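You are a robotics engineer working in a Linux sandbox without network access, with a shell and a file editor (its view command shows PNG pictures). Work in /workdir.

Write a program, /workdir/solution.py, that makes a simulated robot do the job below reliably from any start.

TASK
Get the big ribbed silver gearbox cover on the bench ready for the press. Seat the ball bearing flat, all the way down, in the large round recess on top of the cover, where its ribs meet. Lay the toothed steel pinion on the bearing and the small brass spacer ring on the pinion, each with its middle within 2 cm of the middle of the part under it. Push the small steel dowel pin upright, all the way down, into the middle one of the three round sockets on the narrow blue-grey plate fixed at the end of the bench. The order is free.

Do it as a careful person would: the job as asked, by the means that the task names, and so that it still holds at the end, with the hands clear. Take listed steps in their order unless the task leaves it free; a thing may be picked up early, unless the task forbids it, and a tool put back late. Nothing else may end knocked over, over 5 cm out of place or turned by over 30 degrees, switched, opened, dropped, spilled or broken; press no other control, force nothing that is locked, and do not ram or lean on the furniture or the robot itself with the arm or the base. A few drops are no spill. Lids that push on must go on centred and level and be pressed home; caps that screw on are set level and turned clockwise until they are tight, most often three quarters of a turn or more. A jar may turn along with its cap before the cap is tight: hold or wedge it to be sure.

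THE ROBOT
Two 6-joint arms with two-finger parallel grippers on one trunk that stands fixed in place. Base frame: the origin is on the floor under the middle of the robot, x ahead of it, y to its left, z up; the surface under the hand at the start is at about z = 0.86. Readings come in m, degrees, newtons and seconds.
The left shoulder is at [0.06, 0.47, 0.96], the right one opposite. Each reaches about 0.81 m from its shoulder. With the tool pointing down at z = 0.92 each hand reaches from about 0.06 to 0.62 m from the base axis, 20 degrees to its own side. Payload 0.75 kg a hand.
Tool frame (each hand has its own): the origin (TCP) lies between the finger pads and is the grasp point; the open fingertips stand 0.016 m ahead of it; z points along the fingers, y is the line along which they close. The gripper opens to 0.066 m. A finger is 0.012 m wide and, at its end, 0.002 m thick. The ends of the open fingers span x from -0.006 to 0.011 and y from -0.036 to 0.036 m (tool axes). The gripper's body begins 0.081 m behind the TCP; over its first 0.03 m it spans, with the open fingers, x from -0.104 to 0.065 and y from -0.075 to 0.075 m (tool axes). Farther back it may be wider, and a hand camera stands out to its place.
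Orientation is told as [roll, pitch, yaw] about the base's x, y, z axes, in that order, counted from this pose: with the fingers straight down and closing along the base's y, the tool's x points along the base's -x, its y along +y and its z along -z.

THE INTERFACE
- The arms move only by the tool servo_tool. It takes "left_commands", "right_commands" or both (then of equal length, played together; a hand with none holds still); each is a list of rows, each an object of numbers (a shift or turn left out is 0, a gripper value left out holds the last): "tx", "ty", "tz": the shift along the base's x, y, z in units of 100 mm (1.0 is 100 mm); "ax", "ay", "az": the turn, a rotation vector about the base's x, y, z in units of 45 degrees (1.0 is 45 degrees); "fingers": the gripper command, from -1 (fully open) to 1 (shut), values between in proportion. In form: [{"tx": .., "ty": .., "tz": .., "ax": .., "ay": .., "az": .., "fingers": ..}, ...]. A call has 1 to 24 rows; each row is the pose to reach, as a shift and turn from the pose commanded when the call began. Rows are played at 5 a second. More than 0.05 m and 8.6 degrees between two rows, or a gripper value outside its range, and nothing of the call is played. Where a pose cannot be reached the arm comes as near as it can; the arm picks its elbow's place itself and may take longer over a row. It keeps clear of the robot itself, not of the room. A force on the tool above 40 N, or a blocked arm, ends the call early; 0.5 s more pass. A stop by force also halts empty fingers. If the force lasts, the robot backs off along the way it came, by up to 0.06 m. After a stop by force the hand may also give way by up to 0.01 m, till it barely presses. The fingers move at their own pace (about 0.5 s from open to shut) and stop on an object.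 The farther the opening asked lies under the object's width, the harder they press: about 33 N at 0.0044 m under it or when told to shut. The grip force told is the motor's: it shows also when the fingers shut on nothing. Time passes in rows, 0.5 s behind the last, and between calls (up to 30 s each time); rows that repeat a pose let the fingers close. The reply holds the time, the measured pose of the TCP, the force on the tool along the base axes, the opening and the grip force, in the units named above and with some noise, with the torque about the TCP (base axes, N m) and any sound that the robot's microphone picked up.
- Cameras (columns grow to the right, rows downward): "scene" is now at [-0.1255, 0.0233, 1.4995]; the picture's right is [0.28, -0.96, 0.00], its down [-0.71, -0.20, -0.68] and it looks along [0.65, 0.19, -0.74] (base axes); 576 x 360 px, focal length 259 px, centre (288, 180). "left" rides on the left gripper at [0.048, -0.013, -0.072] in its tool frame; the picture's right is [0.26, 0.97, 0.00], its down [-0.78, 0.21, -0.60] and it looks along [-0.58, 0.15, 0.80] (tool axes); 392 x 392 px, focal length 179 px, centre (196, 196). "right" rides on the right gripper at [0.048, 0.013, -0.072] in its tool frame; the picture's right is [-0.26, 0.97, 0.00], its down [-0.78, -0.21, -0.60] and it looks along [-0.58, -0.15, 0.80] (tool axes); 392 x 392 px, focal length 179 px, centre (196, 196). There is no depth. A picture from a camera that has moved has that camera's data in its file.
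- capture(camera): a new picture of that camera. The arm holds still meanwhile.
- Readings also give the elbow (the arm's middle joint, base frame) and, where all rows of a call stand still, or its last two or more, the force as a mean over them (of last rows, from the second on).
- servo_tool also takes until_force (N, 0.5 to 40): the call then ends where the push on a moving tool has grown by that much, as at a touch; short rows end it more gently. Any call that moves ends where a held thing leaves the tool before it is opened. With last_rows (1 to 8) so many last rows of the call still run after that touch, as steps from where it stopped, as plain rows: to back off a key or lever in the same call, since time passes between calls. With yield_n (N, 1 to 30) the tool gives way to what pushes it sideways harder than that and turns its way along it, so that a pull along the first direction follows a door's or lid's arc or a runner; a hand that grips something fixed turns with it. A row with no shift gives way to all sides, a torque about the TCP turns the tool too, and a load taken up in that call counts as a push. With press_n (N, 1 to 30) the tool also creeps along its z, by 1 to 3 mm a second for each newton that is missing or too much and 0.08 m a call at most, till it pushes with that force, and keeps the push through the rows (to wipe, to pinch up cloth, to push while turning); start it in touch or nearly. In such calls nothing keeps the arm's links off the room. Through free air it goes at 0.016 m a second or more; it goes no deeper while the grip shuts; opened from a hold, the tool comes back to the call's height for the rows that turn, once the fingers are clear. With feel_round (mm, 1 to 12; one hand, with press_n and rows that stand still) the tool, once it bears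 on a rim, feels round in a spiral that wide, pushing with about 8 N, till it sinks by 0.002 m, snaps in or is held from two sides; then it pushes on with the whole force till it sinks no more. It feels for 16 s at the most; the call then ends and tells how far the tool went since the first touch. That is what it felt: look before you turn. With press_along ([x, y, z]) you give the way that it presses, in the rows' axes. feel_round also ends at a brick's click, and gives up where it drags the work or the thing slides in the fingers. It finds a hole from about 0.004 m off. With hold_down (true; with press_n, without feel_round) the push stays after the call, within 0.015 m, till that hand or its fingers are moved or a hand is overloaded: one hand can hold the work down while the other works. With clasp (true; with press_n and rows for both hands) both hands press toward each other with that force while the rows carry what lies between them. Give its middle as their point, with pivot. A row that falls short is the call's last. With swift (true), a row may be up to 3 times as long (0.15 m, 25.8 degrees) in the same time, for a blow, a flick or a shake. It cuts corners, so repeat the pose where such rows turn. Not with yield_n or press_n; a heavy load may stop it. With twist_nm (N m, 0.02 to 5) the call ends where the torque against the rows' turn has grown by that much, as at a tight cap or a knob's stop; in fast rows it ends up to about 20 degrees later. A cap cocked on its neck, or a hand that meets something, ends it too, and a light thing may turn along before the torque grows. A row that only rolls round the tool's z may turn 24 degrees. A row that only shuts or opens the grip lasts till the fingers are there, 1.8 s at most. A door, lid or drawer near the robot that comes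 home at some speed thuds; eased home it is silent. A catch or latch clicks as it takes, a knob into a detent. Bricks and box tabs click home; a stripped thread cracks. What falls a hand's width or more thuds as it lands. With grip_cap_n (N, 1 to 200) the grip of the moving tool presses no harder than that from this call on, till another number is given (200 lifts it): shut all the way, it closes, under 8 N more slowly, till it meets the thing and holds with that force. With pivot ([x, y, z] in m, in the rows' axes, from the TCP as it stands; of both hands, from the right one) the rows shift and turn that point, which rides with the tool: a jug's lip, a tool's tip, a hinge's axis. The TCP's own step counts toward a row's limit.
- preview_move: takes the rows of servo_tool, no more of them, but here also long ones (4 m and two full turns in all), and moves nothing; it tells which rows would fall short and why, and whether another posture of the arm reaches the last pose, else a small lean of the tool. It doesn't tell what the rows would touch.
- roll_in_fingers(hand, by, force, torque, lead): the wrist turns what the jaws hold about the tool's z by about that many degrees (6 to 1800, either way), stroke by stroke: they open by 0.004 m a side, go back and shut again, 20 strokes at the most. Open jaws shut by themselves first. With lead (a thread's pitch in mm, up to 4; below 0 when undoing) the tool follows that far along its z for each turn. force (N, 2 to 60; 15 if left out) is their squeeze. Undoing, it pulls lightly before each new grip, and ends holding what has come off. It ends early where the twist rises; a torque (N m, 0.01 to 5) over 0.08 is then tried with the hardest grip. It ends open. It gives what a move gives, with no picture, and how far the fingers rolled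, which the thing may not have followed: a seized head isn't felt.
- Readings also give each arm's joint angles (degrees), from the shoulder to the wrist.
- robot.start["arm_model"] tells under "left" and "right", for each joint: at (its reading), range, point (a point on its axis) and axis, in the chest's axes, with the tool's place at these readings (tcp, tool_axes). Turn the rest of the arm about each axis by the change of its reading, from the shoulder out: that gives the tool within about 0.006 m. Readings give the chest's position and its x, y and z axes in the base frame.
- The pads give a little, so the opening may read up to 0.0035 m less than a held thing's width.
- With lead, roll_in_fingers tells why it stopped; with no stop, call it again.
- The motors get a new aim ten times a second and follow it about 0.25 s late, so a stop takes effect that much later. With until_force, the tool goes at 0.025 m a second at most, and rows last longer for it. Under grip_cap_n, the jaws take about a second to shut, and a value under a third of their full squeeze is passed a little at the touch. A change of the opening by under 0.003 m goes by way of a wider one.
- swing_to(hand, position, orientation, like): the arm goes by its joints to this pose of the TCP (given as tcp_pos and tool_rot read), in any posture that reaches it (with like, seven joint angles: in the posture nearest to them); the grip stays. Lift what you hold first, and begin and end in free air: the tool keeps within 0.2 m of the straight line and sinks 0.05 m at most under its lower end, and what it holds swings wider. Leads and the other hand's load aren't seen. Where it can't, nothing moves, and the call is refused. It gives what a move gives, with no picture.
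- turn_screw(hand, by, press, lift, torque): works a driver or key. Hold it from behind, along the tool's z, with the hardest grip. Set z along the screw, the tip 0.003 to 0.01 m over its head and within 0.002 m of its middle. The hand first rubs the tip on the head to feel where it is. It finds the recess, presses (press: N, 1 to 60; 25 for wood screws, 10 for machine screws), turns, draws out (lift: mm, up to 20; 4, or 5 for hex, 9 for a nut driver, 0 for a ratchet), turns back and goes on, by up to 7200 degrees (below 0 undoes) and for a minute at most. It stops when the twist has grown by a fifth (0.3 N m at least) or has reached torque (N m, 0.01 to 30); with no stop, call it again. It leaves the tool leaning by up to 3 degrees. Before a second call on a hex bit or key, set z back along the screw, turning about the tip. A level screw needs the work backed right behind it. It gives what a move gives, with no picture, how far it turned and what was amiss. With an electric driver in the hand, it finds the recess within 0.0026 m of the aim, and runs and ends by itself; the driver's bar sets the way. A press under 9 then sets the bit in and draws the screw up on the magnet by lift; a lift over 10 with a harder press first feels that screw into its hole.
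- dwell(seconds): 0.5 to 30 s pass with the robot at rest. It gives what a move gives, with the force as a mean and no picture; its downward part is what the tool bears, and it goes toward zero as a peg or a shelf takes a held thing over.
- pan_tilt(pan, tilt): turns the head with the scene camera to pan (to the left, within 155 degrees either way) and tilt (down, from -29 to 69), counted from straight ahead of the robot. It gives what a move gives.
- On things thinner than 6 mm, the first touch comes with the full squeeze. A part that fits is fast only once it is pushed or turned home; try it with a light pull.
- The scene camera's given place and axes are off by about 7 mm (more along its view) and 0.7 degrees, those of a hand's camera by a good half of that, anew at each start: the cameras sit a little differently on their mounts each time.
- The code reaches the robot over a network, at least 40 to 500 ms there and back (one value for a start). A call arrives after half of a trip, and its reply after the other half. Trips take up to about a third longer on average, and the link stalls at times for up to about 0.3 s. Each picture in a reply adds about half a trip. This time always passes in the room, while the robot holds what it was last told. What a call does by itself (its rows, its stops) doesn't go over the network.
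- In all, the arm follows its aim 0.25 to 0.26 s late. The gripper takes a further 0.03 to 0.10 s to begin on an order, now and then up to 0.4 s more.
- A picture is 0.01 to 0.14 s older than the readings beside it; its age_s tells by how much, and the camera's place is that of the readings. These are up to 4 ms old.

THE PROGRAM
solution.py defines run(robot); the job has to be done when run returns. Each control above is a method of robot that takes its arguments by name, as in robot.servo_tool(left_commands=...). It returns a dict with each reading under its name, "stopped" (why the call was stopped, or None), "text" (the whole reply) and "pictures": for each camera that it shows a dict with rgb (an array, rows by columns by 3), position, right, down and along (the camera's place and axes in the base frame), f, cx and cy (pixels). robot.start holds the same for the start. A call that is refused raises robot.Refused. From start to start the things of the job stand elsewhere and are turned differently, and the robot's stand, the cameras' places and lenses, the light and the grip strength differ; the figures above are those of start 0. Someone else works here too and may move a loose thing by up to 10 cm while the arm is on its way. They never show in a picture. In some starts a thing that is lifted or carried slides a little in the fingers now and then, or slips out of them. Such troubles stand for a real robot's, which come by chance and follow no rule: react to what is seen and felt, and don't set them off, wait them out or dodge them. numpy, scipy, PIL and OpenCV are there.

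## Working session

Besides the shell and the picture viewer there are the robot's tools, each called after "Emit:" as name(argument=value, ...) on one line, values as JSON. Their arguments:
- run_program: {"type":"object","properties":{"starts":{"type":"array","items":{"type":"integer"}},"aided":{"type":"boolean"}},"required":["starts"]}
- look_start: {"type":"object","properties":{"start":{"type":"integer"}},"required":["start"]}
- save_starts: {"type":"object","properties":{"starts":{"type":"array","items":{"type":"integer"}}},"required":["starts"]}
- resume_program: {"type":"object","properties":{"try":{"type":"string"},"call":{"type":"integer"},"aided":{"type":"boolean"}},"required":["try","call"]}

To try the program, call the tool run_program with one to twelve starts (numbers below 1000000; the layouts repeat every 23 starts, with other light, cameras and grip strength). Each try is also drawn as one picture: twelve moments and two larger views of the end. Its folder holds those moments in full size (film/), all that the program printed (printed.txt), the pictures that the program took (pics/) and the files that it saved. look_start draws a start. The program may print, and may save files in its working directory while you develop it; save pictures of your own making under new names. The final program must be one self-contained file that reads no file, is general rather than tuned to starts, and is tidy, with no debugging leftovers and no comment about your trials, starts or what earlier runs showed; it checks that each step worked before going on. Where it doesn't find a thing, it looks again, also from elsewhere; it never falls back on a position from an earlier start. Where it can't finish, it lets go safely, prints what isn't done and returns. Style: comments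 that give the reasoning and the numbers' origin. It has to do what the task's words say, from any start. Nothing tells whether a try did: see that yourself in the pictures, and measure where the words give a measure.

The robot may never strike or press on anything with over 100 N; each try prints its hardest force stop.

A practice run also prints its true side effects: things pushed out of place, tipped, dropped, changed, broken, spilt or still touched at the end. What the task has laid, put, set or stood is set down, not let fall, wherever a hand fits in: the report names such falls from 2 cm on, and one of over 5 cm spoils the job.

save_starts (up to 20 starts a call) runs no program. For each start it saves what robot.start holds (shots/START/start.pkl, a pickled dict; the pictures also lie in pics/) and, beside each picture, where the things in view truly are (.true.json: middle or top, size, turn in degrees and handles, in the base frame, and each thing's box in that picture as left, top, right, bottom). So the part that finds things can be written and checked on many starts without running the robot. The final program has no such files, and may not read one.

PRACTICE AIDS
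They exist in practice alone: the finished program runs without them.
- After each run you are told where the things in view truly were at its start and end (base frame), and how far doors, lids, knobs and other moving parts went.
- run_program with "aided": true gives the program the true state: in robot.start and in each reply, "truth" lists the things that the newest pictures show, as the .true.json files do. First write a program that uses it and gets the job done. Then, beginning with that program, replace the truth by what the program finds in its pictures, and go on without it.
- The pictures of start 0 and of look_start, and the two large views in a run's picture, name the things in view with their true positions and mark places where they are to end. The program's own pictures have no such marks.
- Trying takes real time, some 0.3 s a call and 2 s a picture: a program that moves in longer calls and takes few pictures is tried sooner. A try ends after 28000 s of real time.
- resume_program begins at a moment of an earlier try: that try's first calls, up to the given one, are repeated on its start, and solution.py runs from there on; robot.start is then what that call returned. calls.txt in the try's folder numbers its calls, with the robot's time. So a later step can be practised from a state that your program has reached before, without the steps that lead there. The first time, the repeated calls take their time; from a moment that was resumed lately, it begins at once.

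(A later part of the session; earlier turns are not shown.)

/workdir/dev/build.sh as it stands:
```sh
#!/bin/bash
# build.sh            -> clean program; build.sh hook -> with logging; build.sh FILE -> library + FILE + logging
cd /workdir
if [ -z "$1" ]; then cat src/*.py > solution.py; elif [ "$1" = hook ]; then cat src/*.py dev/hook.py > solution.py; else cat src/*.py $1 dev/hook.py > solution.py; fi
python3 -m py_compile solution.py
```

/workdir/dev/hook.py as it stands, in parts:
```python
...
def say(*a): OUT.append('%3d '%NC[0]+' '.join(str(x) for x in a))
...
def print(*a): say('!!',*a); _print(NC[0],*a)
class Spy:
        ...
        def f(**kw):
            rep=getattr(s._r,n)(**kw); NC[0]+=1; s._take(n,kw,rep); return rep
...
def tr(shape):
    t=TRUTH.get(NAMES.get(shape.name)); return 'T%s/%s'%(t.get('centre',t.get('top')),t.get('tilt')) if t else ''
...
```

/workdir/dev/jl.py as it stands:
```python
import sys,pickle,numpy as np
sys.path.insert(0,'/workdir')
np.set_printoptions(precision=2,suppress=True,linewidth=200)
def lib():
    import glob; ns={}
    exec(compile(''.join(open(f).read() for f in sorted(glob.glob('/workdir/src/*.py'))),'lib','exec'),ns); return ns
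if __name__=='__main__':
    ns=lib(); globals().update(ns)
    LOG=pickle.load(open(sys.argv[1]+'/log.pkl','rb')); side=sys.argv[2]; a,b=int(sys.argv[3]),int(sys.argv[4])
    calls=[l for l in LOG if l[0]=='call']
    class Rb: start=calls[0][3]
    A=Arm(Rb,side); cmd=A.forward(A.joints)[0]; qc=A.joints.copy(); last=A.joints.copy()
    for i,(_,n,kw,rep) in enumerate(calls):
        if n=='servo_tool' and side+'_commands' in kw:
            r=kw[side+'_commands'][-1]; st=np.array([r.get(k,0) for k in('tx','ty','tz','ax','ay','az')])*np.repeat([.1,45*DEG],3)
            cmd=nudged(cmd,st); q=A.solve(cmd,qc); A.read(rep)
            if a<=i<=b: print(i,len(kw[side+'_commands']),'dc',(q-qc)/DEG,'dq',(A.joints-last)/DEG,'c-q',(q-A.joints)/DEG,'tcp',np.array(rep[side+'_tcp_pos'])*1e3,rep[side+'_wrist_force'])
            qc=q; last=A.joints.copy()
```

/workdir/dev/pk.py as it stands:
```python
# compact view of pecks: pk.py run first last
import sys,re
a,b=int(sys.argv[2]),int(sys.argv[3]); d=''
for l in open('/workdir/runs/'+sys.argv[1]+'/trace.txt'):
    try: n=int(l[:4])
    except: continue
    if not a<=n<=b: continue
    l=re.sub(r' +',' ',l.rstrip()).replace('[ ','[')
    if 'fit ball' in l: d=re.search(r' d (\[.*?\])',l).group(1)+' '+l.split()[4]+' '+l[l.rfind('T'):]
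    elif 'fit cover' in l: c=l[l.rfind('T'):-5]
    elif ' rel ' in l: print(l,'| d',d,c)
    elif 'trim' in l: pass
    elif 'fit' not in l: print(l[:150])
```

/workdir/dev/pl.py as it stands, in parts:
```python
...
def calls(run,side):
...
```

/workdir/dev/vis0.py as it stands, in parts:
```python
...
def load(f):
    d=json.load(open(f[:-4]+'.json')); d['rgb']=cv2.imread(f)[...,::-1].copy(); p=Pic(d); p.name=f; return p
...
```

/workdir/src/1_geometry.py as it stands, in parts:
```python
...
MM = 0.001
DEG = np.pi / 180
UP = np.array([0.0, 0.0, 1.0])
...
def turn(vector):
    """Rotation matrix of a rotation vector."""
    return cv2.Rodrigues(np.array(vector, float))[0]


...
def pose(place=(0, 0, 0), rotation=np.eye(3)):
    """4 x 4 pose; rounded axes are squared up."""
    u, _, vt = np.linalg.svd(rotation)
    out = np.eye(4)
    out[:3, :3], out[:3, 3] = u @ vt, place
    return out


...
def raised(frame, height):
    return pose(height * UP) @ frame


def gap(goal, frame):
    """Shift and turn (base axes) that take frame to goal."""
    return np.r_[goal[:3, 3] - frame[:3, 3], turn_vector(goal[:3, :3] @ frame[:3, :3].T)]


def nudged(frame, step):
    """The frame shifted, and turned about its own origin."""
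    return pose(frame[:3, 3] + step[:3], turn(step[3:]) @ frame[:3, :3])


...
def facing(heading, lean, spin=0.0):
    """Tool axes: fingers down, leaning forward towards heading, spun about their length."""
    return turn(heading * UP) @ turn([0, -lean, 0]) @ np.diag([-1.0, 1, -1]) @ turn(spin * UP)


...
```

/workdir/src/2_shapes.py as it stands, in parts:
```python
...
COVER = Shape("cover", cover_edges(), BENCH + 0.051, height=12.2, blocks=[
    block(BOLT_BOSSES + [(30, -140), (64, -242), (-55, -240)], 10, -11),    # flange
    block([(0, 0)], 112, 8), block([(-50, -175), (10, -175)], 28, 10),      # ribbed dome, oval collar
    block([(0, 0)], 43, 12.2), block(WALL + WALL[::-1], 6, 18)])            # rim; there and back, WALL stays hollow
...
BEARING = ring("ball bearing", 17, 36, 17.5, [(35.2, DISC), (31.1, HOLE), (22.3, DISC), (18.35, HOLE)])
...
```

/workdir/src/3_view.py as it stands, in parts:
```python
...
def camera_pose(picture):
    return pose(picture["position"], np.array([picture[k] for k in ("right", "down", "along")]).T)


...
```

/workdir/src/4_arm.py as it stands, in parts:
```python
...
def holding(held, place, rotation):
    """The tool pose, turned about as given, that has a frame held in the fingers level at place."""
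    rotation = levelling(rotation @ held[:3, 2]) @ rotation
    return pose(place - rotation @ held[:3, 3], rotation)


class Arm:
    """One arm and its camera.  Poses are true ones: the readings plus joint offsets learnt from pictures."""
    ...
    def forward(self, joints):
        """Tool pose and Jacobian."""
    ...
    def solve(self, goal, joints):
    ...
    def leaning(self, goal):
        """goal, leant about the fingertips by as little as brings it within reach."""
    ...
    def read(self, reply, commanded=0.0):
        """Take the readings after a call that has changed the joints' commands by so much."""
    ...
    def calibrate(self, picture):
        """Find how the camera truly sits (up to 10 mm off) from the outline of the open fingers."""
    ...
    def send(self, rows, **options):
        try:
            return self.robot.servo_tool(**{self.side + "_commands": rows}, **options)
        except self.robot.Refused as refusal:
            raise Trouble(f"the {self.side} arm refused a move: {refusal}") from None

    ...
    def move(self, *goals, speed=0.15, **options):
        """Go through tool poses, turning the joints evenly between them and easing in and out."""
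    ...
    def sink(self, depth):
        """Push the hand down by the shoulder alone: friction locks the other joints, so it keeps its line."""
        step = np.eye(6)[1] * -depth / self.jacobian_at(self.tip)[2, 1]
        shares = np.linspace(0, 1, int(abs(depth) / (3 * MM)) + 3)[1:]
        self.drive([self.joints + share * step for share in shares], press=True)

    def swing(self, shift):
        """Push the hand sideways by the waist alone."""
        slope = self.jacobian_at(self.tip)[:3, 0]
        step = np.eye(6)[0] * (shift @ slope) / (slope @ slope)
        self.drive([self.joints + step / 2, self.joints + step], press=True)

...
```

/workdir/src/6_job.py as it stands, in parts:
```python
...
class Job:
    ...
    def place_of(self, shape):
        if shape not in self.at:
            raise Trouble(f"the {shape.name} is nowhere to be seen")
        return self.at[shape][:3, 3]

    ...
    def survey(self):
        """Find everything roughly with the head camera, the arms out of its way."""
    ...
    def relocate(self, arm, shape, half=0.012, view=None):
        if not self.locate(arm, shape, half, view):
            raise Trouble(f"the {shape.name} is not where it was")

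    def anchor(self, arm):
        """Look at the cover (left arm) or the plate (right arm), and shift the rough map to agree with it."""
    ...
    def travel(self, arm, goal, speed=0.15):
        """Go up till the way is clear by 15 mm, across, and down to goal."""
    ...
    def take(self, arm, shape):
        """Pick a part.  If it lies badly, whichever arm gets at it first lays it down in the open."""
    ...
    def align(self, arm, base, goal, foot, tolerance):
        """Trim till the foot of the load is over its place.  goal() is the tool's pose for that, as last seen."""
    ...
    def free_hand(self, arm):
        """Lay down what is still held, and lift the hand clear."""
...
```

```bash
cd /workdir; for s in 1 4 5 2 6; do echo == $s; python3 dev/pk.py 025_start$s 0 800 | grep -A1 'sink 1[0-9]\.[0-9] ->' | grep 'w 2[01]\.' | sed -E 's/F \[[^]]*\]//' | cut -c1-130 | awk 'NR<=22'; done
```

```text
== 1
 76 rel [-0.2 -0.4 12.5] [0.4 -0.9] w 20.5  | d [-2.3 0.1 0.5 -0.1 -0.2 -0. ] 0.80/176 T[0.57, 0.219, 0.933]/1 T[0.57, 0.22, 0.911
 85 rel [-0.6 -0.4 12.2] [0.7 -0.2] w 20.5  | d [-2.3 -0. 0.5 -0.4 -0.4 0. ] 0.75/166 T[0.57, 0.219, 0.932]/1 T[0.57, 0.22, 0.911]
 97 rel [0. -1.2 11.9] [0. 0.1] w 20.5  | d [-2. -0.2 0.6 -0.7 -1.3 0. ] 0.77/172 T[0.57, 0.219, 0.932]/0 T[0.57, 0.22, 0.911]
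104 rel [-1.1 -0.5 12.2] [0.4 -0.6] w 20.4  | d [-2. -0.1 0.5 -0.9 -1.4 -0. ] 0.78/172 T[0.569, 0.219, 0.933]/1 T[0.57, 0.22, 0.91
121 rel [-0.6 0.3 11.8] [0.5 -1.2] w 20.4  | d [-2. -0.1 0.6 -1. -1.4 -0. ] 0.80/175 T[0.569, 0.22, 0.932]/1 T[0.57, 0.22, 0.911]
129 rel [-1.1 -1.5 12.2] [0. -0.5] w 20.4  | d [-1.8 -0.2 0.7 -1.5 -2.3 -0. ] 0.78/173 T[0.569, 0.218, 0.933]/0 T[0.57, 0.22, 0.91
136 rel [-2. -2.2 12. ] [0.1 -0.2] w 20.4  | d [-1.7 -0.3 0.8 -1.5 -2.7 -0. ] 0.80/176 T[0.568, 0.218, 0.932]/0 T[0.57, 0.22, 0.91
145 rel [-3.4 -2.2 12.1] [0.5 -0.2] w 20.4  | d [-1.7 -0.3 0.9 -1.7 -3. 0. ] 0.82/178 T[0.567, 0.218, 0.932]/0 T[0.57, 0.22, 0.911
154 rel [-3.9 -1.9 12.2] [0.5 -0.1] w 20.4  | d [-1.5 -0.3 0.9 -1.8 -3.4 0. ] 0.82/181 T[0.566, 0.218, 0.932]/0 T[0.57, 0.22, 0.91
162 rel [-5.4 -3.4 12.2] [0.6 -0. ] w 20.3  | d [-1.3 -0.3 1. -1.9 -4. 0. ] 0.82/181 T[0.565, 0.216, 0.932]/0 T[0.57, 0.22, 0.911]
184 rel [-6.7 -5.2 12.2] [0.8 0.1] w 20.3  | d [-1.4 -0.3 1.2 -2.1 -4.3 0. ] 0.83/183 T[0.563, 0.215, 0.932]/1 T[0.57, 0.22, 0.911
190 rel [-10.5 -6.9 12.3] [1. 0.] w 20.3  | d [-1.2 -0.4 1.3 -2.3 -5. 0. ] 0.81/178 T[0.56, 0.213, 0.933]/1 T[0.57, 0.22, 0.911]
196 rel [-16.3 -8.3 12.5] [0.8 0. ] w 20.2  | d [-0.7 -0.5 1.5 -2.9 -6.4 0. ] 0.78/170 T[0.554, 0.211, 0.933]/1 T[0.57, 0.22, 0.91
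219 rel [-20. -13.8 17.4] [-0.7 0.2] w 20.2  | d [-0.3 -0.8 1.5 -4.1 -7.6 -0. ] 0.72/162 T[0.547, 0.203, 0.938]/1 T[0.568, 0.217, 
228 rel [-27.3 -19.7 17.1] [-0.1 -0.2] w 20.2  | d [-0.1 -0.9 1.2 -4.4 -8. -0. ] 0.79/176 T[0.54, 0.197, 0.938]/0 T[0.568, 0.217, 
241 rel [-39.9 -27.4 17. ] [0. -0.] w 20.2  | d [0.3 -0.9 1.4 -4.9 -9.8 0. ] 0.74/164 T[0.527, 0.189, 0.937]/0 T[0.568, 0.217, 0.9
282 rel [0.5 -0.7 12.1] [-3.7 1. ] w 20.2  | d [0.8 -2.5 0.6 -7.7 -12.8 -0.2] 0.73/162 T[0.568, 0.216, 0.933]/4 T[0.568, 0.217, 0.
290 rel [-0.6 -0.7 12.7] [-0.6 -0.5] w 20.2  | d [0.8 -2.5 0.5 -7.1 -13. -0.2] 0.75/166 T[0.567, 0.216, 0.933]/1 T[0.568, 0.217, 0
301 rel [0.8 -1. 12.2] [-1.9 0.3] w 20.2  | d [1.2 -2.7 0.7 -7.8 -14.4 -0.2] 0.73/162 T[0.568, 0.216, 0.933]/3 T[0.568, 0.217, 0.9
307 rel [-0.3 -0.6 12.6] [-1.4 -0. ] w 20.2  | d [1.3 -2.8 0.7 -8.1 -14.6 -0.2] 0.72/161 T[0.567, 0.216, 0.933]/2 T[0.568, 0.217, 
328 rel [0. 0.3 6.2] [-1.1 -0.6] w 20.2  | d [1.4 -2.7 0.6 -8.2 -14.9 -0.3] 0.69/154 T[0.568, 0.217, 0.927]/1 T[0.568, 0.217, 0.91
== 4
453 rel [6.2 -53.7 18.4] [-2.2 -2.1] w 20.3  | d [-1.5 0.5 2.1 6.2 2.3 0.4] 0.83/170 T[0.599, 0.117, 0.938]/3 T[0.594, 0.171, 0.91
532 rel [0. 0. 7.5] [0.3 -0.8] w 20.6  | d [-4. 0.8 1.2 -1.4 -1.1 -0. ] 0.83/175 T[0.583, 0.164, 0.928]/1 T[0.583, 0.164, 0.911]
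== 5
 38 rel [0. 1.1 11.7] [-0.2 -1.1] w 21.1  | d [-0.8 -1.1 0.4 0.3 -0.2 -0. ] 0.74/165 T[0.57, 0.221, 0.932]/1 T[0.57, 0.22, 0.911]
 45 rel [-0.2 0.5 11.8] [0.5 -0.4] w 21.1  | d [-0.8 -1.1 0.4 0.4 0.1 -0. ] 0.74/165 T[0.57, 0.221, 0.932]/1 T[0.57, 0.22, 0.911]
 53 rel [1. 0.8 12. ] [-0.1 -1.3] w 21.1  | d [-0.7 -1.1 0.5 0.5 -0.3 -0. ] 0.73/163 T[0.571, 0.221, 0.932]/1 T[0.57, 0.22, 0.911]
 64 rel [0.4 1. 11.5] [-0.3 -1.6] w 21.1  | d [-0.5 -1. 0.7 0.7 -1. -0. ] 0.73/165 T[0.57, 0.221, 0.932]/1 T[0.57, 0.22, 0.911]
 77 rel [1.6 1.8 12.3] [-0.6 -1.1] w 21.1  | d [-0.4 -1.1 0.6 0.5 -1.2 -0. ] 0.72/163 T[0.571, 0.222, 0.933]/1 T[0.57, 0.22, 0.911
 87 rel [1.8 1.5 12.2] [-0.5 -1.1] w 21.1  | d [-0.4 -1.2 0.5 -0.3 -1.9 -0. ] 0.71/160 T[0.572, 0.221, 0.933]/1 T[0.57, 0.22, 0.91
100 rel [3.6 3. 12. ] [-0.7 -0.6] w 21.1  | d [-0.2 -1.2 0.5 -0.3 -2.3 -0. ] 0.72/162 T[0.573, 0.223, 0.932]/1 T[0.57, 0.22, 0.911
113 rel [3.2 3.9 12.3] [-0.5 -1.2] w 21.1  | d [-0.2 -1.3 0.5 -0.5 -2.4 -0.1] 0.70/159 T[0.573, 0.224, 0.933]/1 T[0.57, 0.22, 0.91
126 rel [5.9 5.5 12. ] [-0.4 -0.3] w 21.1  | d [-0.1 -1.3 0.4 -0.8 -2.7 -0. ] 0.72/164 T[0.575, 0.226, 0.932]/0 T[0.57, 0.22, 0.91
133 rel [6.5 8.3 12.1] [-0.6 -0.6] w 21.1  | d [0.1 -1.4 0.4 -1. -3.2 -0.1] 0.70/158 T[0.576, 0.228, 0.933]/1 T[0.57, 0.22, 0.911]
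142 rel [10.7 10.8 12. ] [-0.5 -0.2] w 20.8  | d [0. -1.4 0.4 -1.1 -3.2 -0. ] 0.72/165 T[0.58, 0.231, 0.933]/0 T[0.57, 0.22, 0.911
237 rel [-0.9 -0.5 12.4] [0.5 -0.9] w 20.1  | d [-1.8 -0.2 0.4 -0.1 -0.2 -0. ] 0.75/163 T[0.593, 0.226, 0.933]/1 T[0.594, 0.226, 0
244 rel [0.7 -0.8 11.9] [-0.4 0. ] w 20.1  | d [-1.6 -0.4 0.4 -0.3 -1. -0. ] 0.74/160 T[0.595, 0.225, 0.932]/0 T[0.594, 0.226, 0.9
253 rel [-0.3 -1.2 12.3] [-0. -0.5] w 20.1  | d [-1.7 -0.4 0.5 -0.3 -1. -0. ] 0.76/165 T[0.594, 0.225, 0.933]/0 T[0.594, 0.226, 0.
262 rel [-0.9 -1.3 12.3] [0.2 -0.4] w 20.1  | d [-1.6 -0.4 0.4 -0.3 -1. -0. ] 0.74/161 T[0.594, 0.225, 0.933]/0 T[0.594, 0.226, 0.
271 rel [0.8 -1.2 12.6] [-0. -0.9] w 20.1  | d [-1.5 -0.4 0.4 -0.4 -1.3 -0. ] 0.72/158 T[0.595, 0.225, 0.933]/1 T[0.594, 0.226, 0.
282 rel [-0.4 -2. 12.1] [-0.1 -0.1] w 20.1  | d [-1.3 -0.5 0.4 -0.8 -2.1 -0. ] 0.74/160 T[0.594, 0.224, 0.932]/0 T[0.594, 0.226, 0
305 rel [-1.6 -3.6 11.9] [-0. 0.1] w 20.1  | d [-1.1 -0.5 0.4 -0.9 -2.7 0. ] 0.76/166 T[0.593, 0.223, 0.932]/0 T[0.594, 0.226, 0.9
409 rel [-7.2 -55.1 18.1] [-1.9 -1.1] w 20.1  | d [-0.4 0.6 3.3 3.3 -4.8 0. ] 0.67/141 T[0.592, 0.166, 0.938]/2 T[0.598, 0.222, 0.
452 rel [-0.9 0.2 11.4] [1.9 -0.5] w 20.1  | d [-1.6 -0.4 0.6 -0.5 -0.2 0. ] 0.76/165 T[0.597, 0.222, 0.932]/2 T[0.598, 0.222, 0.9
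464 rel [-0.9 0.3 11.6] [1.8 -1.1] w 20.1  | d [-1.5 -0.3 0.6 -0.6 -0.4 0. ] 0.80/172 T[0.597, 0.222, 0.932]/2 T[0.598, 0.222, 0.9
469 rel [-1.4 1.2 11.3] [1.9 -1.4] w 20.1  | d [-1.5 -0.3 0.6 -0.5 -0.4 0. ] 0.80/173 T[0.596, 0.223, 0.932]/2 T[0.598, 0.222, 0.9
== 2
 93 rel [0.7 -0.9 11.9] [-0.1 -0. ] w 20.7  | d [-1.1 -1.4 0. -0.3 0.1 0. ] 0.77/171 T[0.571, 0.219, 0.932]/1 T[0.57, 0.22, 0.911]
 99 rel [-0.4 0.3 7. ] [0.1 -0.5] w 20.7  | d [-0.6 -1.4 0.1 -0.3 -0.9 -0. ] 0.79/174 T[0.57, 0.22, 0.927]/0 T[0.57, 0.22, 0.911]
== 6
 39 rel [-0.2 -0.2 3.9] [1.2 -0.4] w 20.0  | d [0.6 -2. 0. -0. -0.1 -0. ] 0.75/163 T[0.57, 0.22, 0.924]/1 T[0.57, 0.22, 0.911]
```

```bash
cd /workdir; cat > dev/b2.py <<'E'

def run(robot):
    j=Job(robot); arm=j.left
    for a in j.arms: a.calibrate(robot.start["pictures"][a.side])
    for k in range(5):
        try:
            j.free_hand(arm); j.survey(); j.anchor(arm); j.take(arm,BEARING)
            heading=arm.heading(j.place_of(COVER)); nominal=facing(heading,20*DEG); H=turn(heading*UP)
            j.travel(arm, arm.leaning(holding(arm.held,j.place_of(COVER)+(COVER.height+.018)*UP,nominal)), speed=0.12); j.relocate(arm,COVER); break
        except Trouble as t: print(t)
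    low=H[:,1]*np.sign(arm.held[1,3])   # from the fingers to the ring's middle
    def over(rise,d,tilt):
        place=j.place_of(COVER)+(d[0]*H[:,0]-d[1]*low)*MM+(COVER.height+rise)*UP
        tool=holding(arm.held,place,nominal)
        return pose(place,turn(np.cross(UP,low)*tilt*DEG))@pose(-place)@tool
    def state(tag):
        e=arm.tool@arm.held; m=e[:3,3]-j.place_of(COVER); s=np.array([m@H[:,0],-m@low,m[2]-COVER.height])/MM
        say('ST',tag,s,'tilt',np.array([e[:3,2]@H[:,0],e[:3,2]@low])/DEG,'piv',gap(arm.held,arm.taken)[3:]/DEG,tr(BEARING),tr(COVER)); return s
    for d in [(0,1),(1,1),(-1,1),(0,2),(1.5,2),(-1.5,2),(1,0),(-1,0)]:
        j.align(arm, COVER, lambda: over(0.006,d,3.5), pose(), 1.0*MM)
        s=state('--- %s'%(d,))
        arm.sink(s[2]*MM+0.011); j.relocate(arm,COVER); s=state('sunk')
        if s[2]>-4:
            arm.swing((s[1]+1.5)*MM*low); j.relocate(arm,COVER); s=state('swung')
        if s[2]>-4:
            arm.sink(0.004); j.relocate(arm,COVER); s=state('sunk2')
        arm.move(raised(arm.tool,0.007-s[2]*MM),speed=0.03)
E
dev/build.sh dev/b2.py
```

```text
(no output)
```

Emit:
run_program(starts=[0,4,5], aided=true)

```text
start 0: the program ran to its end; ended at 193 s after 124 calls; force stops 0; side effects: bearing is still touched; picture: runs/026_start0/film.png
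truly, at the start (base frame, m): ball bearing middle [0.365, 0.076, 0.868], turned -93.0 degrees; cover bearing seat top [0.57, 0.22, 0.911], turned -44.0 degrees; steel pinion middle [0.34, 0.35, 0.871], turned 103.0 degrees; twelve millimetre brass spacer middle [0.277, -0.049, 0.866], turned 42.0 degrees; dowel pin middle [0.445, -0.06, 0.866], turned -90.0 degrees; middle dowel socket top [0.63, -0.15, 0.868], turned -90.0 degrees; gearbox cover middle [0.575, 0.171, 0.895], turned -90.0 degrees; upper bench drawer middle [0.439, 0.147, 0.713], slid to 0.0 (shut 0.0, open 0.38); sponge middle [0.45, 0.55, 0.876]
truly, at the end (base frame, m): ball bearing middle [0.568, 0.221, 0.936], turned -61.0 degrees; cover bearing seat top [0.57, 0.22, 0.911], turned -44.0 degrees; steel pinion middle [0.34, 0.35, 0.871], turned 103.0 degrees; twelve millimetre brass spacer middle [0.277, -0.049, 0.866], turned 42.0 degrees; dowel pin middle [0.445, -0.06, 0.866], turned -90.0 degrees; middle dowel socket top [0.63, -0.15, 0.868], turned -90.0 degrees; gearbox cover middle [0.575, 0.171, 0.895], turned -90.0 degrees; upper bench drawer middle [0.439, 0.147, 0.713], slid to 0.0 (shut 0.0, open 0.38); sponge middle [0.45, 0.55, 0.876]; lower bench drawer middle [0.439, 0.147, 0.556], slid to 0.0 (shut 0.0, open 0.38); gauge plunger middle [0.75, 0.58, 1.006], slid to -0.0 (shut 0.0, open 0.035)
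truly, parts that move: upper bench drawer slides from 0 (shut) to 380 (open) mm: 0 at the start, 0 to 0 on the way, 0 at the end; gauge plunger slides from 0 (shut) to 35 (open) mm: -0 at the start, -0 to -0 on the way, -0 at the end; lower bench drawer slides from 0 (shut) to 380 (open) mm: 0 at the start, 0 to 0 on the way, 0 at the end
calls 124 t 192 cpu 27

start 4: the program ran to its end; ended at 162 s after 109 calls; force stops 0; side effects: bearing is still touched; picture: runs/026_start4/film.png
truly, at the start (base frame, m): ball bearing middle [0.338, 0.128, 0.868], turned -37.0 degrees; cover bearing seat top [0.57, 0.22, 0.911], turned -44.0 degrees; steel pinion middle [0.328, 0.323, 0.871], turned 11.0 degrees; twelve millimetre brass spacer middle [0.368, 0.006, 0.866], turned -16.0 degrees; dowel pin middle [0.445, -0.06, 0.866], turned -90.0 degrees; middle dowel socket top [0.63, -0.15, 0.868], turned -90.0 degrees; gearbox cover middle [0.575, 0.171, 0.895], turned -90.0 degrees; sponge middle [0.45, 0.55, 0.876]; upper bench drawer middle [0.439, 0.147, 0.713], slid to 0.0 (shut 0.0, open 0.38)
truly, at the end (base frame, m): ball bearing middle [0.571, 0.22, 0.939], turned -9.0 degrees; cover bearing seat top [0.57, 0.22, 0.911], turned -44.0 degrees; steel pinion middle [0.328, 0.323, 0.871], turned 11.0 degrees; twelve millimetre brass spacer middle [0.368, 0.006, 0.866], turned -16.0 degrees; dowel pin middle [0.445, -0.06, 0.866], turned -90.0 degrees; middle dowel socket top [0.63, -0.15, 0.868], turned -90.0 degrees; gearbox cover middle [0.575, 0.171, 0.895], turned -90.0 degrees; upper bench drawer middle [0.439, 0.147, 0.713], slid to 0.0 (shut 0.0, open 0.38); sponge middle [0.45, 0.55, 0.876]; lower bench drawer middle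 [0.439, 0.147, 0.556], slid to 0.0 (shut 0.0, open 0.38); gauge plunger middle [0.75, 0.58, 1.006], slid to -0.0 (shut 0.0, open 0.035)
truly, parts that move: upper bench drawer slides from 0 (shut) to 380 (open) mm: 0 at the start, 0 to 0 on the way, 0 at the end; gauge plunger slides from 0 (shut) to 35 (open) mm: -0 at the start, -0 to -0 on the way, -0 at the end; lower bench drawer slides from 0 (shut) to 380 (open) mm: 0 at the start, 0 to 0 on the way, 0 at the end
calls 109 t 162 cpu 27

start 5: the program ran to its end; ended at 183 s after 117 calls; force stops 0; side effects: bearing is still touched; picture: runs/026_start5/film.png
truly, at the start (base frame, m): ball bearing middle [0.28, 0.171, 0.868], turned 82.0 degrees; cover bearing seat top [0.57, 0.22, 0.911], turned -44.0 degrees; steel pinion middle [0.322, 0.277, 0.871], turned -49.0 degrees; twelve millimetre brass spacer middle [0.318, -0.048, 0.866], turned 48.0 degrees; dowel pin middle [0.445, -0.06, 0.866], turned -90.0 degrees; middle dowel socket top [0.63, -0.15, 0.868], turned -90.0 degrees; gearbox cover middle [0.575, 0.171, 0.895], turned -90.0 degrees; upper bench drawer middle [0.439, 0.147, 0.713], slid to 0.0 (shut 0.0, open 0.38)
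truly, at the end (base frame, m): ball bearing middle [0.569, 0.222, 0.938], turned 112.0 degrees; cover bearing seat top [0.57, 0.22, 0.911], turned -44.0 degrees; steel pinion middle [0.322, 0.277, 0.871], turned -49.0 degrees; twelve millimetre brass spacer middle [0.318, -0.048, 0.866], turned 48.0 degrees; dowel pin middle [0.445, -0.06, 0.866], turned -90.0 degrees; middle dowel socket top [0.63, -0.15, 0.868], turned -90.0 degrees; gearbox cover middle [0.575, 0.171, 0.895], turned -90.0 degrees; upper bench drawer middle [0.439, 0.147, 0.713], slid to 0.0 (shut 0.0, open 0.38); sponge middle [0.45, 0.55, 0.876]; lower bench drawer middle [0.439, 0.147, 0.556], slid to 0.0 (shut 0.0, open 0.38); gauge plunger middle [0.75, 0.58, 1.006], slid to -0.0 (shut 0.0, open 0.035)
truly, parts that move: upper bench drawer slides from 0 (shut) to 380 (open) mm: 0 at the start, 0 to 0 on the way, 0 at the end; gauge plunger slides from 0 (shut) to 35 (open) mm: -0 at the start, -0 to -0 on the way, -0 at the end; lower bench drawer slides from 0 (shut) to 380 (open) mm: 0 at the start, 0 to 0 on the way, 0 at the end
calls 117 t 183 cpu 27
```

```bash
cd /workdir; for s in 0 4 5; do echo == $s; grep ' ST ' runs/026_start$s/trace.txt | sed -E 's/ +/ /g; s/T\[.*\]\/([0-9]+) T.*/T\1/' | cut -c1-120; done
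```

```text
== 0
 29 ST --- (0, 1) [-0.5 1.4 5.3] tilt [1.2 4. ] piv [ 0.2 -0.1 -0.1] T4
 31 ST sunk [-1.6 1.4 -1.3] tilt [3.8 3.3] piv [-0.3 2. 0.1] T5
 33 ST swung [-1.6 0.8 -1.5] tilt [4.3 3.2] piv [-0.4 2.4 0.2] T5
 35 ST sunk2 [-1.7 0.5 -2.1] tilt [5.5 3. ] piv [-0.7 3.6 0.3] T6
 40 ST --- (1, 1) [1.7 1.4 7.9] tilt [-0.2 2.9] piv [-0.7 3.4 0.3] T3
 42 ST sunk [ 2.5 1.4 -1.2] tilt [-3.5 2.8] piv [-0.7 -0.6 0.2] T5
 44 ST swung [ 2.5 1.4 -1.3] tilt [-3.5 2.8] piv [-0.7 -0.9 0.2] T5
 46 ST sunk2 [ 2.7 1.6 -1.3] tilt [-3.7 2.9] piv [-0.7 -0.9 0.3] T5
 55 ST --- (-1, 1) [-1.1 1.3 6.7] tilt [-0.3 4.1] piv [-0.5 -0.9 0.2] T4
 57 ST sunk [-1.5 0.2 -2.8] tilt [6.2 2.8] piv [-1.3 5.1 0.5] T7
 59 ST swung [-1.5 0.2 -2.9] tilt [6.4 2.9] piv [-1.3 5.3 0.5] T7
 61 ST sunk2 [-1.3 0. -3. ] tilt [6.5 2.8] piv [-1.2 5.3 0.5] T7
 66 ST --- (0, 2) [0.8 2.3 4.7] tilt [-3.3 3.9] piv [-1.1 1.7 0.4] T5
 68 ST sunk [ 0.2 2.3 -1.1] tilt [-0.6 4.3] piv [-0.6 4. 0.3] T4
 70 ST swung [ 0.2 0.2 -5.4] tilt [-3.1 4.8] piv [-0.3 1.3 0.1] T6
 78 ST --- (1.5, 2) [1.2 2.9 5.8] tilt [-0.9 4.2] piv [-0.3 1.2 0.1] T4
 80 ST sunk [ 0.2 3.1 -0.5] tilt [-0. 4.] piv [-0.3 1.6 0.1] T4
 82 ST swung [ 0.3 2.7 -0.7] tilt [-0. 4.4] piv [-0.2 1.6 0.1] T4
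 84 ST sunk2 [-0.7 0.8 -0.7] tilt [0.4 4.3] piv [-0.2 1.8 0.1] T4
 92 ST --- (-1.5, 2) [-1.4 1.7 6.2] tilt [0.9 3.8] piv [-0.1 1.7 0.1] T4
 94 ST sunk [-1.2 2.1 -1.4] tilt [3.2 3.7] piv [-0.3 3.5 0.1] T5
 96 ST swung [-1.3 2.1 -1.5] tilt [3.3 3.7] piv [-0.3 3.6 0.1] T5
 98 ST sunk2 [-1.2 2. -1.6] tilt [3.5 3.9] piv [-0.3 3.8 0.1] T5
103 ST --- (1, 0) [0.9 0. 4.9] tilt [0.3 3.7] piv [-0.3 3.7 0.2] T4
105 ST sunk [ 1.6 0.7 -2.9] tilt [-6. 3.7] piv [-0.4 -3.3 0.1] T7
107 ST swung [ 1.6 0.3 -3.2] tilt [-6.6 3.9] piv [-0.4 -3.9 0.1] T7
109 ST sunk2 [ 1.3 0.4 -5.4] tilt [-10. 3.6] piv [-0.7 -7.4 0.2] T11
117 ST --- (-1, 0) [-1.1 0.4 5.2] tilt [-0.2 4.1] piv [-0.3 -7.5 0. ] T4
119 ST sunk [-2.6 0.3 -1. ] tilt [5.4 1.1] piv [-2.8 -2.7 1. ] T5
121 ST swung [-2.6 0.3 -1.2] tilt [5.7 1.1] piv [-2.8 -2.3 1. ] T6
123 ST sunk2 [-3. 0.4 -1.1] tilt [6. 1.2] piv [-2.8 -2.1 1. ] T6
== 4
 28 ST --- (0, 1) [0.2 1.1 5.7] tilt [-0.5 3.2] piv [ 0.2 -0.4 -0.1] T3
 30 ST sunk [-1.6 1.1 0.1] tilt [1.3 2.3] piv [-0.4 0.6 0.1] T2
 32 ST swung [-1.2 0.7 0.1] tilt [1.2 2.3] piv [-0.4 0.7 0.2] T2
 34 ST sunk2 [-0.9 0.4 0.1] tilt [1.2 2.3] piv [-0.6 0.7 0.2] T2
 39 ST --- (1, 1) [0.5 1.6 6.2] tilt [0.5 3.5] piv [-0.5 0.4 0.2] T4
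 41 ST sunk [ 1.1 1.9 -1.8] tilt [-2. 4.3] piv [ 0.3 -2.8 -0.1] T5
 43 ST swung [ 1.1 1.9 -1.8] tilt [-2.1 4.4] piv [ 0.4 -2.9 -0.1] T5
 45 ST sunk2 [ 1.1 1.9 -1.9] tilt [-2.2 4.4] piv [ 0.4 -2.9 -0.1] T5
 50 ST --- (-1, 1) [-0.6 1.1 5.4] tilt [-1.3 3.8] piv [ 0.5 -3.1 -0.2] T4
 52 ST sunk [-0.7 0.7 -0.2] tilt [-0.4 3.3] piv [ 0.3 -2.6 -0.1] T4
 54 ST swung [-0.6 0.4 -0.7] tilt [0.1 3.6] piv [ 0.3 -2.1 -0.1] T4
 56 ST sunk2 [-0.6 0.3 -0.8] tilt [0.2 3.5] piv [ 0.3 -2. -0.1] T4
 60 ST --- (0, 2) [-0.1 2.2 7. ] tilt [0.4 3.8] piv [ 0.4 -2. -0.1] T4
 62 ST sunk [-0.8 2.3 -1.1] tilt [1.5 3.7] piv [ 0.3 -1.4 -0.1] T4
 64 ST swung [-1.4 1.8 -1. ] tilt [1.7 3.8] piv [ 0.4 -1.4 -0.1] T4
 66 ST sunk2 [-1.3 1.5 -1. ] tilt [1.7 3.8] piv [ 0.4 -1.4 -0.1] T4
 73 ST --- (1.5, 2) [1.9 1.6 6.7] tilt [1. 3.4] piv [ 0.3 -1.8 -0.1] T4
 75 ST sunk [ 2.2 2.1 -1. ] tilt [-2.3 2.8] piv [-0.4 -5.7 0.2] T4
 77 ST swung [ 2.1 2. -0.9] tilt [-2.5 3. ] piv [-0.4 -5.9 0.1] T4
 79 ST sunk2 [ 2.1 2. -0.9] tilt [-2.5 3. ] piv [-0.4 -6. 0.2] T4
 84 ST --- (-1.5, 2) [-1.7 2.2 5.7] tilt [-1.4 3.5] piv [-0.3 -6.1 0.1] T4
 86 ST sunk [-2.8 2.3 0.5] tilt [0.9 2.5] piv [-1. -4. 0.4] T3
 88 ST swung [-2.8 2.3 0.1] tilt [1.3 2.4] piv [-1.2 -3.7 0.4] T3
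 90 ST sunk2 [-3. 2.2 0.1] tilt [1.4 2.5] piv [-1.1 -3.6 0.4] T3
 97 ST --- (1, 0) [ 1.1 -0.2 6.2] tilt [0. 2.8] piv [-0.7 -4. 0.3] T3
 99 ST sunk [ 0.8 0.7 -4.9] tilt [-6.8 4.2] piv [ 0.5 -11.6 -0.1] T8
104 ST --- (-1, 0) [-0.7 -0.1 6.2] tilt [-1.4 4.1] piv [ 0.5 -11.9 -0.1] T4
106 ST sunk [-0.5 0.4 -4. ] tilt [4.3 4.3] piv [ 0.8 -6.4 -0.3] T6
108 ST swung [-0.7 0.2 -4.3] tilt [5. 4.5] piv [ 0.8 -5.7 -0.3] T7
== 5
 31 ST --- (0, 1) [-0.5 1.5 5.7] tilt [0.2 3.7] piv [-0.1 -0.1 0. ] T4
 33 ST sunk [-0.2 1.8 -1.5] tilt [0.3 3.8] piv [-0.1 -0.4 0. ] T4
 35 ST swung [-0.2 1.7 -1.5] tilt [0.3 4. ] piv [-0.1 -0.5 0. ] T4
 37 ST sunk2 [ 0.3 0.1 -2.4] tilt [0.1 4. ] piv [-0.1 -0.6 0. ] T4
 41 ST --- (1, 1) [1.3 1.4 4.4] tilt [0.1 3.8] piv [-0. -0.7 0. ] T4
 43 ST sunk [-0.4 1.4 -1.3] tilt [0.8 3.6] piv [-0. -0.7 0. ] T4
 45 ST swung [-0.3 -0. -3.5] tilt [0.8 3.9] piv [ 0. -0.8 0. ] T4
 47 ST sunk2 [-0.3 0.1 -3.9] tilt [0.9 4. ] piv [ 0. -0.8 -0. ] T4
 52 ST --- (-1, 1) [-0.9 0.3 7.1] tilt [1.4 4. ] piv [ 0.1 -0.9 -0. ] T4
 54 ST sunk [-0.4 0.3 -4.6] tilt [1.8 3.9] piv [ 0.1 -1. -0. ] T4
 60 ST --- (0, 2) [0.5 2. 7.5] tilt [1.7 3.2] piv [ 0. -0.9 0. ] T4
 62 ST sunk [ 0.9 1.2 -1.3] tilt [-1.4 2.6] piv [-0.5 -4.8 0.2] T3
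 64 ST swung [ 1.3 0.7 -1.7] tilt [-2.1 2.7] piv [-0.6 -5.4 0.2] T3
 66 ST sunk2 [ 0.8 -0.1 -2.3] tilt [-2.5 2.7] piv [-0.6 -6. 0.2] T4
 71 ST --- (1.5, 2) [1.7 1.2 7.2] tilt [-0.6 3.3] piv [-0.6 -6. 0.2] T4
 73 ST sunk [ 0.7 0.8 -1.9] tilt [-1.7 3.5] piv [-0.2 -8. 0.1] T4
 75 ST swung [ 0.7 0.7 -1.9] tilt [-1.7 3.6] piv [-0.2 -8. 0.2] T4
 77 ST sunk2 [ 0.9 0.4 -2.3] tilt [-2.4 4. ] piv [-0.1 -8.7 0.1] T5
 88 ST --- (-1.5, 2) [-1.6 2. 4. ] tilt [-0.2 3.8] piv [ 0.1 -9. 0. ] T4
 90 ST sunk [-2.1 1.6 1.1] tilt [-0.2 3.6] piv [ 0. -9.1 0. ] T4
 92 ST swung [-2.1 1.5 0.7] tilt [0.4 3.4] piv [-0.2 -8.5 0.1] T4
 94 ST sunk2 [-1.8 1.2 0.6] tilt [0.5 3.5] piv [-0.2 -8.6 0.1] T4
 99 ST --- (1, 0) [0.2 0.2 5.2] tilt [0.3 3.8] piv [-0.1 -8.5 0.1] T4
101 ST sunk [-0.2 0.2 -6.9] tilt [1. 3.6] piv [-0.2 -8.8 0.1] T4
110 ST --- (-1, 0) [-1.1 -0.6 5.6] tilt [1.3 4.1] piv [-0. -8.5 0. ] T4
112 ST sunk [-2. -0.4 1.3] tilt [2.5 1.7] piv [-2.2 -7.7 0.8] T3
114 ST swung [-1.8 -0.7 0.7] tilt [2.9 1.4] piv [-2.5 -7.3 0.9] T3
116 ST sunk2 [-2.5 -0.9 0.7] tilt [3.1 1.3] piv [-2.5 -7.4 1. ] T3
```

```bash
cd /workdir/dev; cat > dr.py <<'E'
from jl import *
import glob
globals().update(lib())
rest=[];sinks=[];grips=[]
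for run in sorted(glob.glob('../runs/025*')+glob.glob('../runs/026*')):
    LOG=pickle.load(open(run+'/log.pkl','rb')); calls=[l for l in LOG if l[0]=='call']
    class Rb: start=calls[0][3]
    side='left'; A=Arm(Rb,side); cmd=A.command.copy(); qc=A.joints.copy(); last=A.joints.copy(); prev=None; ltcp=None
    for i,(_,n,kw,rep) in enumerate(calls):
        if n=='capture' and kw['camera']==side:
            p=np.array(rep['pictures'][side]['position'])
            if prev is not None: rest.append((p-prev)/MM)
            prev=p
        if n=='servo_tool' and side+'_commands' in kw:
            prev=None; rows=kw[side+'_commands']; r=rows[-1]; st=np.array([r.get(k,0) for k in('tx','ty','tz','ax','ay','az')])*np.repeat([.1,45*DEG],3)
            cmd=nudged(cmd,st); q=A.solve(cmd,qc); A.read(rep)
            if rep['stopped']: cmd=A.forward(A.joints)[0]; q=A.joints.copy()
            if q is None: q=A.joints.copy()
            dc=(q-qc)/DEG; dq=(A.joints-last)/DEG; tcp=np.array(rep[side+'_tcp_pos'])
            if ltcp is not None:
                d=(tcp-ltcp)@turn(A.heading(tcp)*UP)/MM
                if 'fingers' in r and len(rows)==3: grips.append(np.r_[dq,d])
                if dc[1]>1.8 and np.abs(dc[[0,3,4,5]]).max()<.2 and tcp[2]>.92: sinks.append(np.r_[dc,dq,d])
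            qc=q; last=A.joints.copy(); ltcp=tcp
print('rest',len(rest),np.std(rest,0)); print('grip',len(grips),np.std(grips,0))
s=np.array(sinks); print('sink',len(s)); print(s.mean(0)); print(s.std(0)); print(s[:12])
E
python3 dr.py
```

```text
rest 30 [0.07 0.05 0.11]
grip 82 [0.04 0.05 0.13 0.11 0.15 0.1  0.45 0.34 0.64]
sink 133
[ 0.    2.48  0.21 -0.   -0.07  0.02  0.01  0.43  0.2  -0.06 -0.3  -0.    0.15  0.09 -5.18]
[0.01 0.18 0.15 0.02 0.06 0.02 0.05 0.26 0.22 0.16 0.24 0.18 0.69 0.39 2.64]
[[  0.     2.46   0.19  -0.01  -0.06   0.03  -0.     1.19   0.12   0.    -0.18  -0.1   -0.22  -0.01 -12.4 ]
 [ -0.     2.54   0.29   0.01  -0.1    0.02  -0.     0.31   0.54  -0.    -0.36   0.2   -0.58   0.02  -6.1 ]
 [ -0.     2.34   0.16   0.    -0.05   0.01  -0.01   0.29   0.26  -0.    -0.42   0.1    0.4    0.09  -3.9 ]
 [  0.     2.58  -0.07  -0.01   0.05   0.02   0.08   0.54  -0.16  -0.28   0.17   0.3    0.14  -0.04  -4.4 ]
 [  0.01   2.57  -0.    -0.02   0.02   0.02   0.01   0.45   0.11  -0.02  -0.11   0.1   -0.14   0.04  -5.1 ]
 [  0.01   2.69  -0.05  -0.02   0.04   0.01  -0.04   0.52   0.19   0.29  -0.32   0.     0.24  -0.44  -6.1 ]
 [  0.01   2.42   0.03  -0.02   0.     0.02  -0.02   0.14   0.37  -0.    -0.4    0.1   -0.32   0.16  -3.2 ]
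 [  0.     2.61  -0.05  -0.     0.04   0.03   0.05   0.47   0.21  -0.41  -0.28   0.3   -0.08   0.76  -5.6 ]
 [  0.01   2.57  -0.05  -0.02   0.04   0.03   0.     0.3    0.27  -0.1   -0.39   0.1   -0.01   0.22  -4.1 ]
 [  0.01   2.54  -0.03  -0.03   0.03   0.02  -0.01   0.34   0.25   0.3   -0.12  -0.5   -0.68  -0.84  -4.8 ]
 [  0.01   2.52   0.    -0.03   0.02   0.04   0.     0.34   0.22  -0.2   -0.1    0.    -0.57   0.6   -4.7 ]
 [  0.01   2.55   0.    -0.02   0.01   0.03   0.01   0.45   0.12  -0.4   -0.    -0.    -0.5    1.09  -5.2 ]]
```

```bash
cd /workdir; cat > dev/b3.py <<'E'

def run(robot):
    j=Job(robot); arm=j.left
    for a in j.arms: a.calibrate(robot.start["pictures"][a.side])
    for k in range(5):
        try:
            j.free_hand(arm); j.survey(); j.anchor(arm); j.take(arm,BEARING)
            heading=arm.heading(j.place_of(COVER)); nominal=facing(heading,20*DEG); H=turn(heading*UP)
            j.travel(arm, arm.leaning(holding(arm.held,j.place_of(COVER)+(COVER.height+.018)*UP,nominal)), speed=0.12); j.relocate(arm,COVER); break
        except Trouble as t: print(t)
    def series(tag,n,f):
        out=[]
        for k in range(n):
            rep=f(); out.append(np.array(rep['left_tcp_pos'])@H/MM)
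        out=np.array(out); out-=out[0]
        say('SER',tag,'sd',np.round(out[1:].std(0),2).tolist(),'step',np.round(np.diff(out[1:],axis=0).std(0),2).tolist())
        for a in range(3): say('SER    ',out[:,a])
    series('dwell',6,lambda:robot.dwell(seconds=1))
    series('noop1',10,lambda:arm.send([{'tx':0}]))
    series('noop12',10,lambda:arm.send([{'tx':0}]*12))
    arm.read(LAST,0.0); arm.slack=np.zeros(6)
    base=arm.solve(arm.command,arm.joints)
    def cyc(path):
        rows=[dict(zip(("tx","ty","tz","ax","ay","az"),(gap(arm.forward(base+np.array(q)*DEG)[0],arm.forward(base)[0])/np.repeat([.1,45*DEG],3)).tolist())) for q in path]
        return arm.send(rows)
    s=np.eye(6)[1]
    series('shoulder',10,lambda:cyc([-1.6*s]*3+[0*s,1.2*s,1.4*s,1.6*s,1.6*s,1.6*s,0*s]))
    w=np.array([1,0,0,1,1,1.]); e=np.eye(6)[2]
    series('uni',10,lambda:cyc([-1.6*s-.6*w]*3+[-.3*w,1.2*s,1.4*s,1.6*s,1.6*s,1.6*s,0*s]))
    series('uni+elbow',10,lambda:cyc([-1.6*s-.6*w-1.2*e]*3+[-.3*w-.6*e,1.2*s,1.4*s,1.6*s,1.6*s,1.6*s,0*s]))
E
dev/build.sh dev/b3.py
```

```text
(no output)
```

Emit:
run_program(starts=[0,5])

```text
start 0: the program ran to its end; ended at 225 s after 93 calls; force stops 0; side effects: bearing is still touched; picture: runs/027_start0/film.png
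truly, at the start (base frame, m): ball bearing middle [0.365, 0.076, 0.868], turned -93.0 degrees; cover bearing seat top [0.57, 0.22, 0.911], turned -44.0 degrees; steel pinion middle [0.34, 0.35, 0.871], turned 103.0 degrees; twelve millimetre brass spacer middle [0.277, -0.049, 0.866], turned 42.0 degrees; dowel pin middle [0.445, -0.06, 0.866], turned -90.0 degrees; middle dowel socket top [0.63, -0.15, 0.868], turned -90.0 degrees; gearbox cover middle [0.575, 0.171, 0.895], turned -90.0 degrees; upper bench drawer middle [0.439, 0.147, 0.713], slid to 0.0 (shut 0.0, open 0.38); sponge middle [0.45, 0.55, 0.876]
truly, at the end (base frame, m): ball bearing middle [0.567, 0.222, 0.947], turned -65.0 degrees; cover bearing seat top [0.57, 0.22, 0.911], turned -44.0 degrees; steel pinion middle [0.34, 0.35, 0.871], turned 103.0 degrees; twelve millimetre brass spacer middle [0.277, -0.049, 0.866], turned 42.0 degrees; dowel pin middle [0.445, -0.06, 0.866], turned -90.0 degrees; middle dowel socket top [0.63, -0.15, 0.868], turned -90.0 degrees; gearbox cover middle [0.575, 0.171, 0.895], turned -90.0 degrees; upper bench drawer middle [0.439, 0.147, 0.713], slid to 0.0 (shut 0.0, open 0.38); sponge middle [0.45, 0.55, 0.876]; lower bench drawer middle [0.439, 0.147, 0.556], slid to 0.0 (shut 0.0, open 0.38); gauge plunger middle [0.75, 0.58, 1.006], slid to -0.0 (shut 0.0, open 0.035)
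truly, parts that move: upper bench drawer slides from 0 (shut) to 380 (open) mm: 0 at the start, 0 to 0 on the way, 0 at the end; gauge plunger slides from 0 (shut) to 35 (open) mm: -0 at the start, -0 to -0 on the way, -0 at the end; lower bench drawer slides from 0 (shut) to 380 (open) mm: 0 at the start, 0 to 0 on the way, 0 at the end
12 the ball bearing is not where it was
calls 93 t 225 cpu 25

start 5: the program ran to its end; ended at 186 s after 79 calls; force stops 0; side effects: bearing is still touched; picture: runs/027_start5/film.png
truly, at the start (base frame, m): ball bearing middle [0.28, 0.171, 0.868], turned 82.0 degrees; cover bearing seat top [0.57, 0.22, 0.911], turned -44.0 degrees; steel pinion middle [0.322, 0.277, 0.871], turned -49.0 degrees; twelve millimetre brass spacer middle [0.318, -0.048, 0.866], turned 48.0 degrees; dowel pin middle [0.445, -0.06, 0.866], turned -90.0 degrees; middle dowel socket top [0.63, -0.15, 0.868], turned -90.0 degrees; gearbox cover middle [0.575, 0.171, 0.895], turned -90.0 degrees; upper bench drawer middle [0.439, 0.147, 0.713], slid to 0.0 (shut 0.0, open 0.38)
truly, at the end (base frame, m): ball bearing middle [0.567, 0.22, 0.947], turned 109.0 degrees; cover bearing seat top [0.57, 0.22, 0.911], turned -44.0 degrees; steel pinion middle [0.322, 0.277, 0.871], turned -49.0 degrees; twelve millimetre brass spacer middle [0.318, -0.048, 0.866], turned 48.0 degrees; dowel pin middle [0.445, -0.06, 0.866], turned -90.0 degrees; middle dowel socket top [0.63, -0.15, 0.868], turned -90.0 degrees; gearbox cover middle [0.575, 0.171, 0.895], turned -90.0 degrees; upper bench drawer middle [0.439, 0.147, 0.713], slid to 0.0 (shut 0.0, open 0.38); sponge middle [0.45, 0.55, 0.876]; lower bench drawer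 middle [0.439, 0.147, 0.556], slid to 0.0 (shut 0.0, open 0.38); gauge plunger middle [0.75, 0.58, 1.006], slid to -0.0 (shut 0.0, open 0.035)
truly, parts that move: upper bench drawer slides from 0 (shut) to 380 (open) mm: 0 at the start, 0 to 0 on the way, 0 at the end; gauge plunger slides from 0 (shut) to 35 (open) mm: -0 at the start, -0 to -0 on the way, -0 at the end; lower bench drawer slides from 0 (shut) to 380 (open) mm: 0 at the start, 0 to 0 on the way, 0 at the end
calls 79 t 186 cpu 16
```

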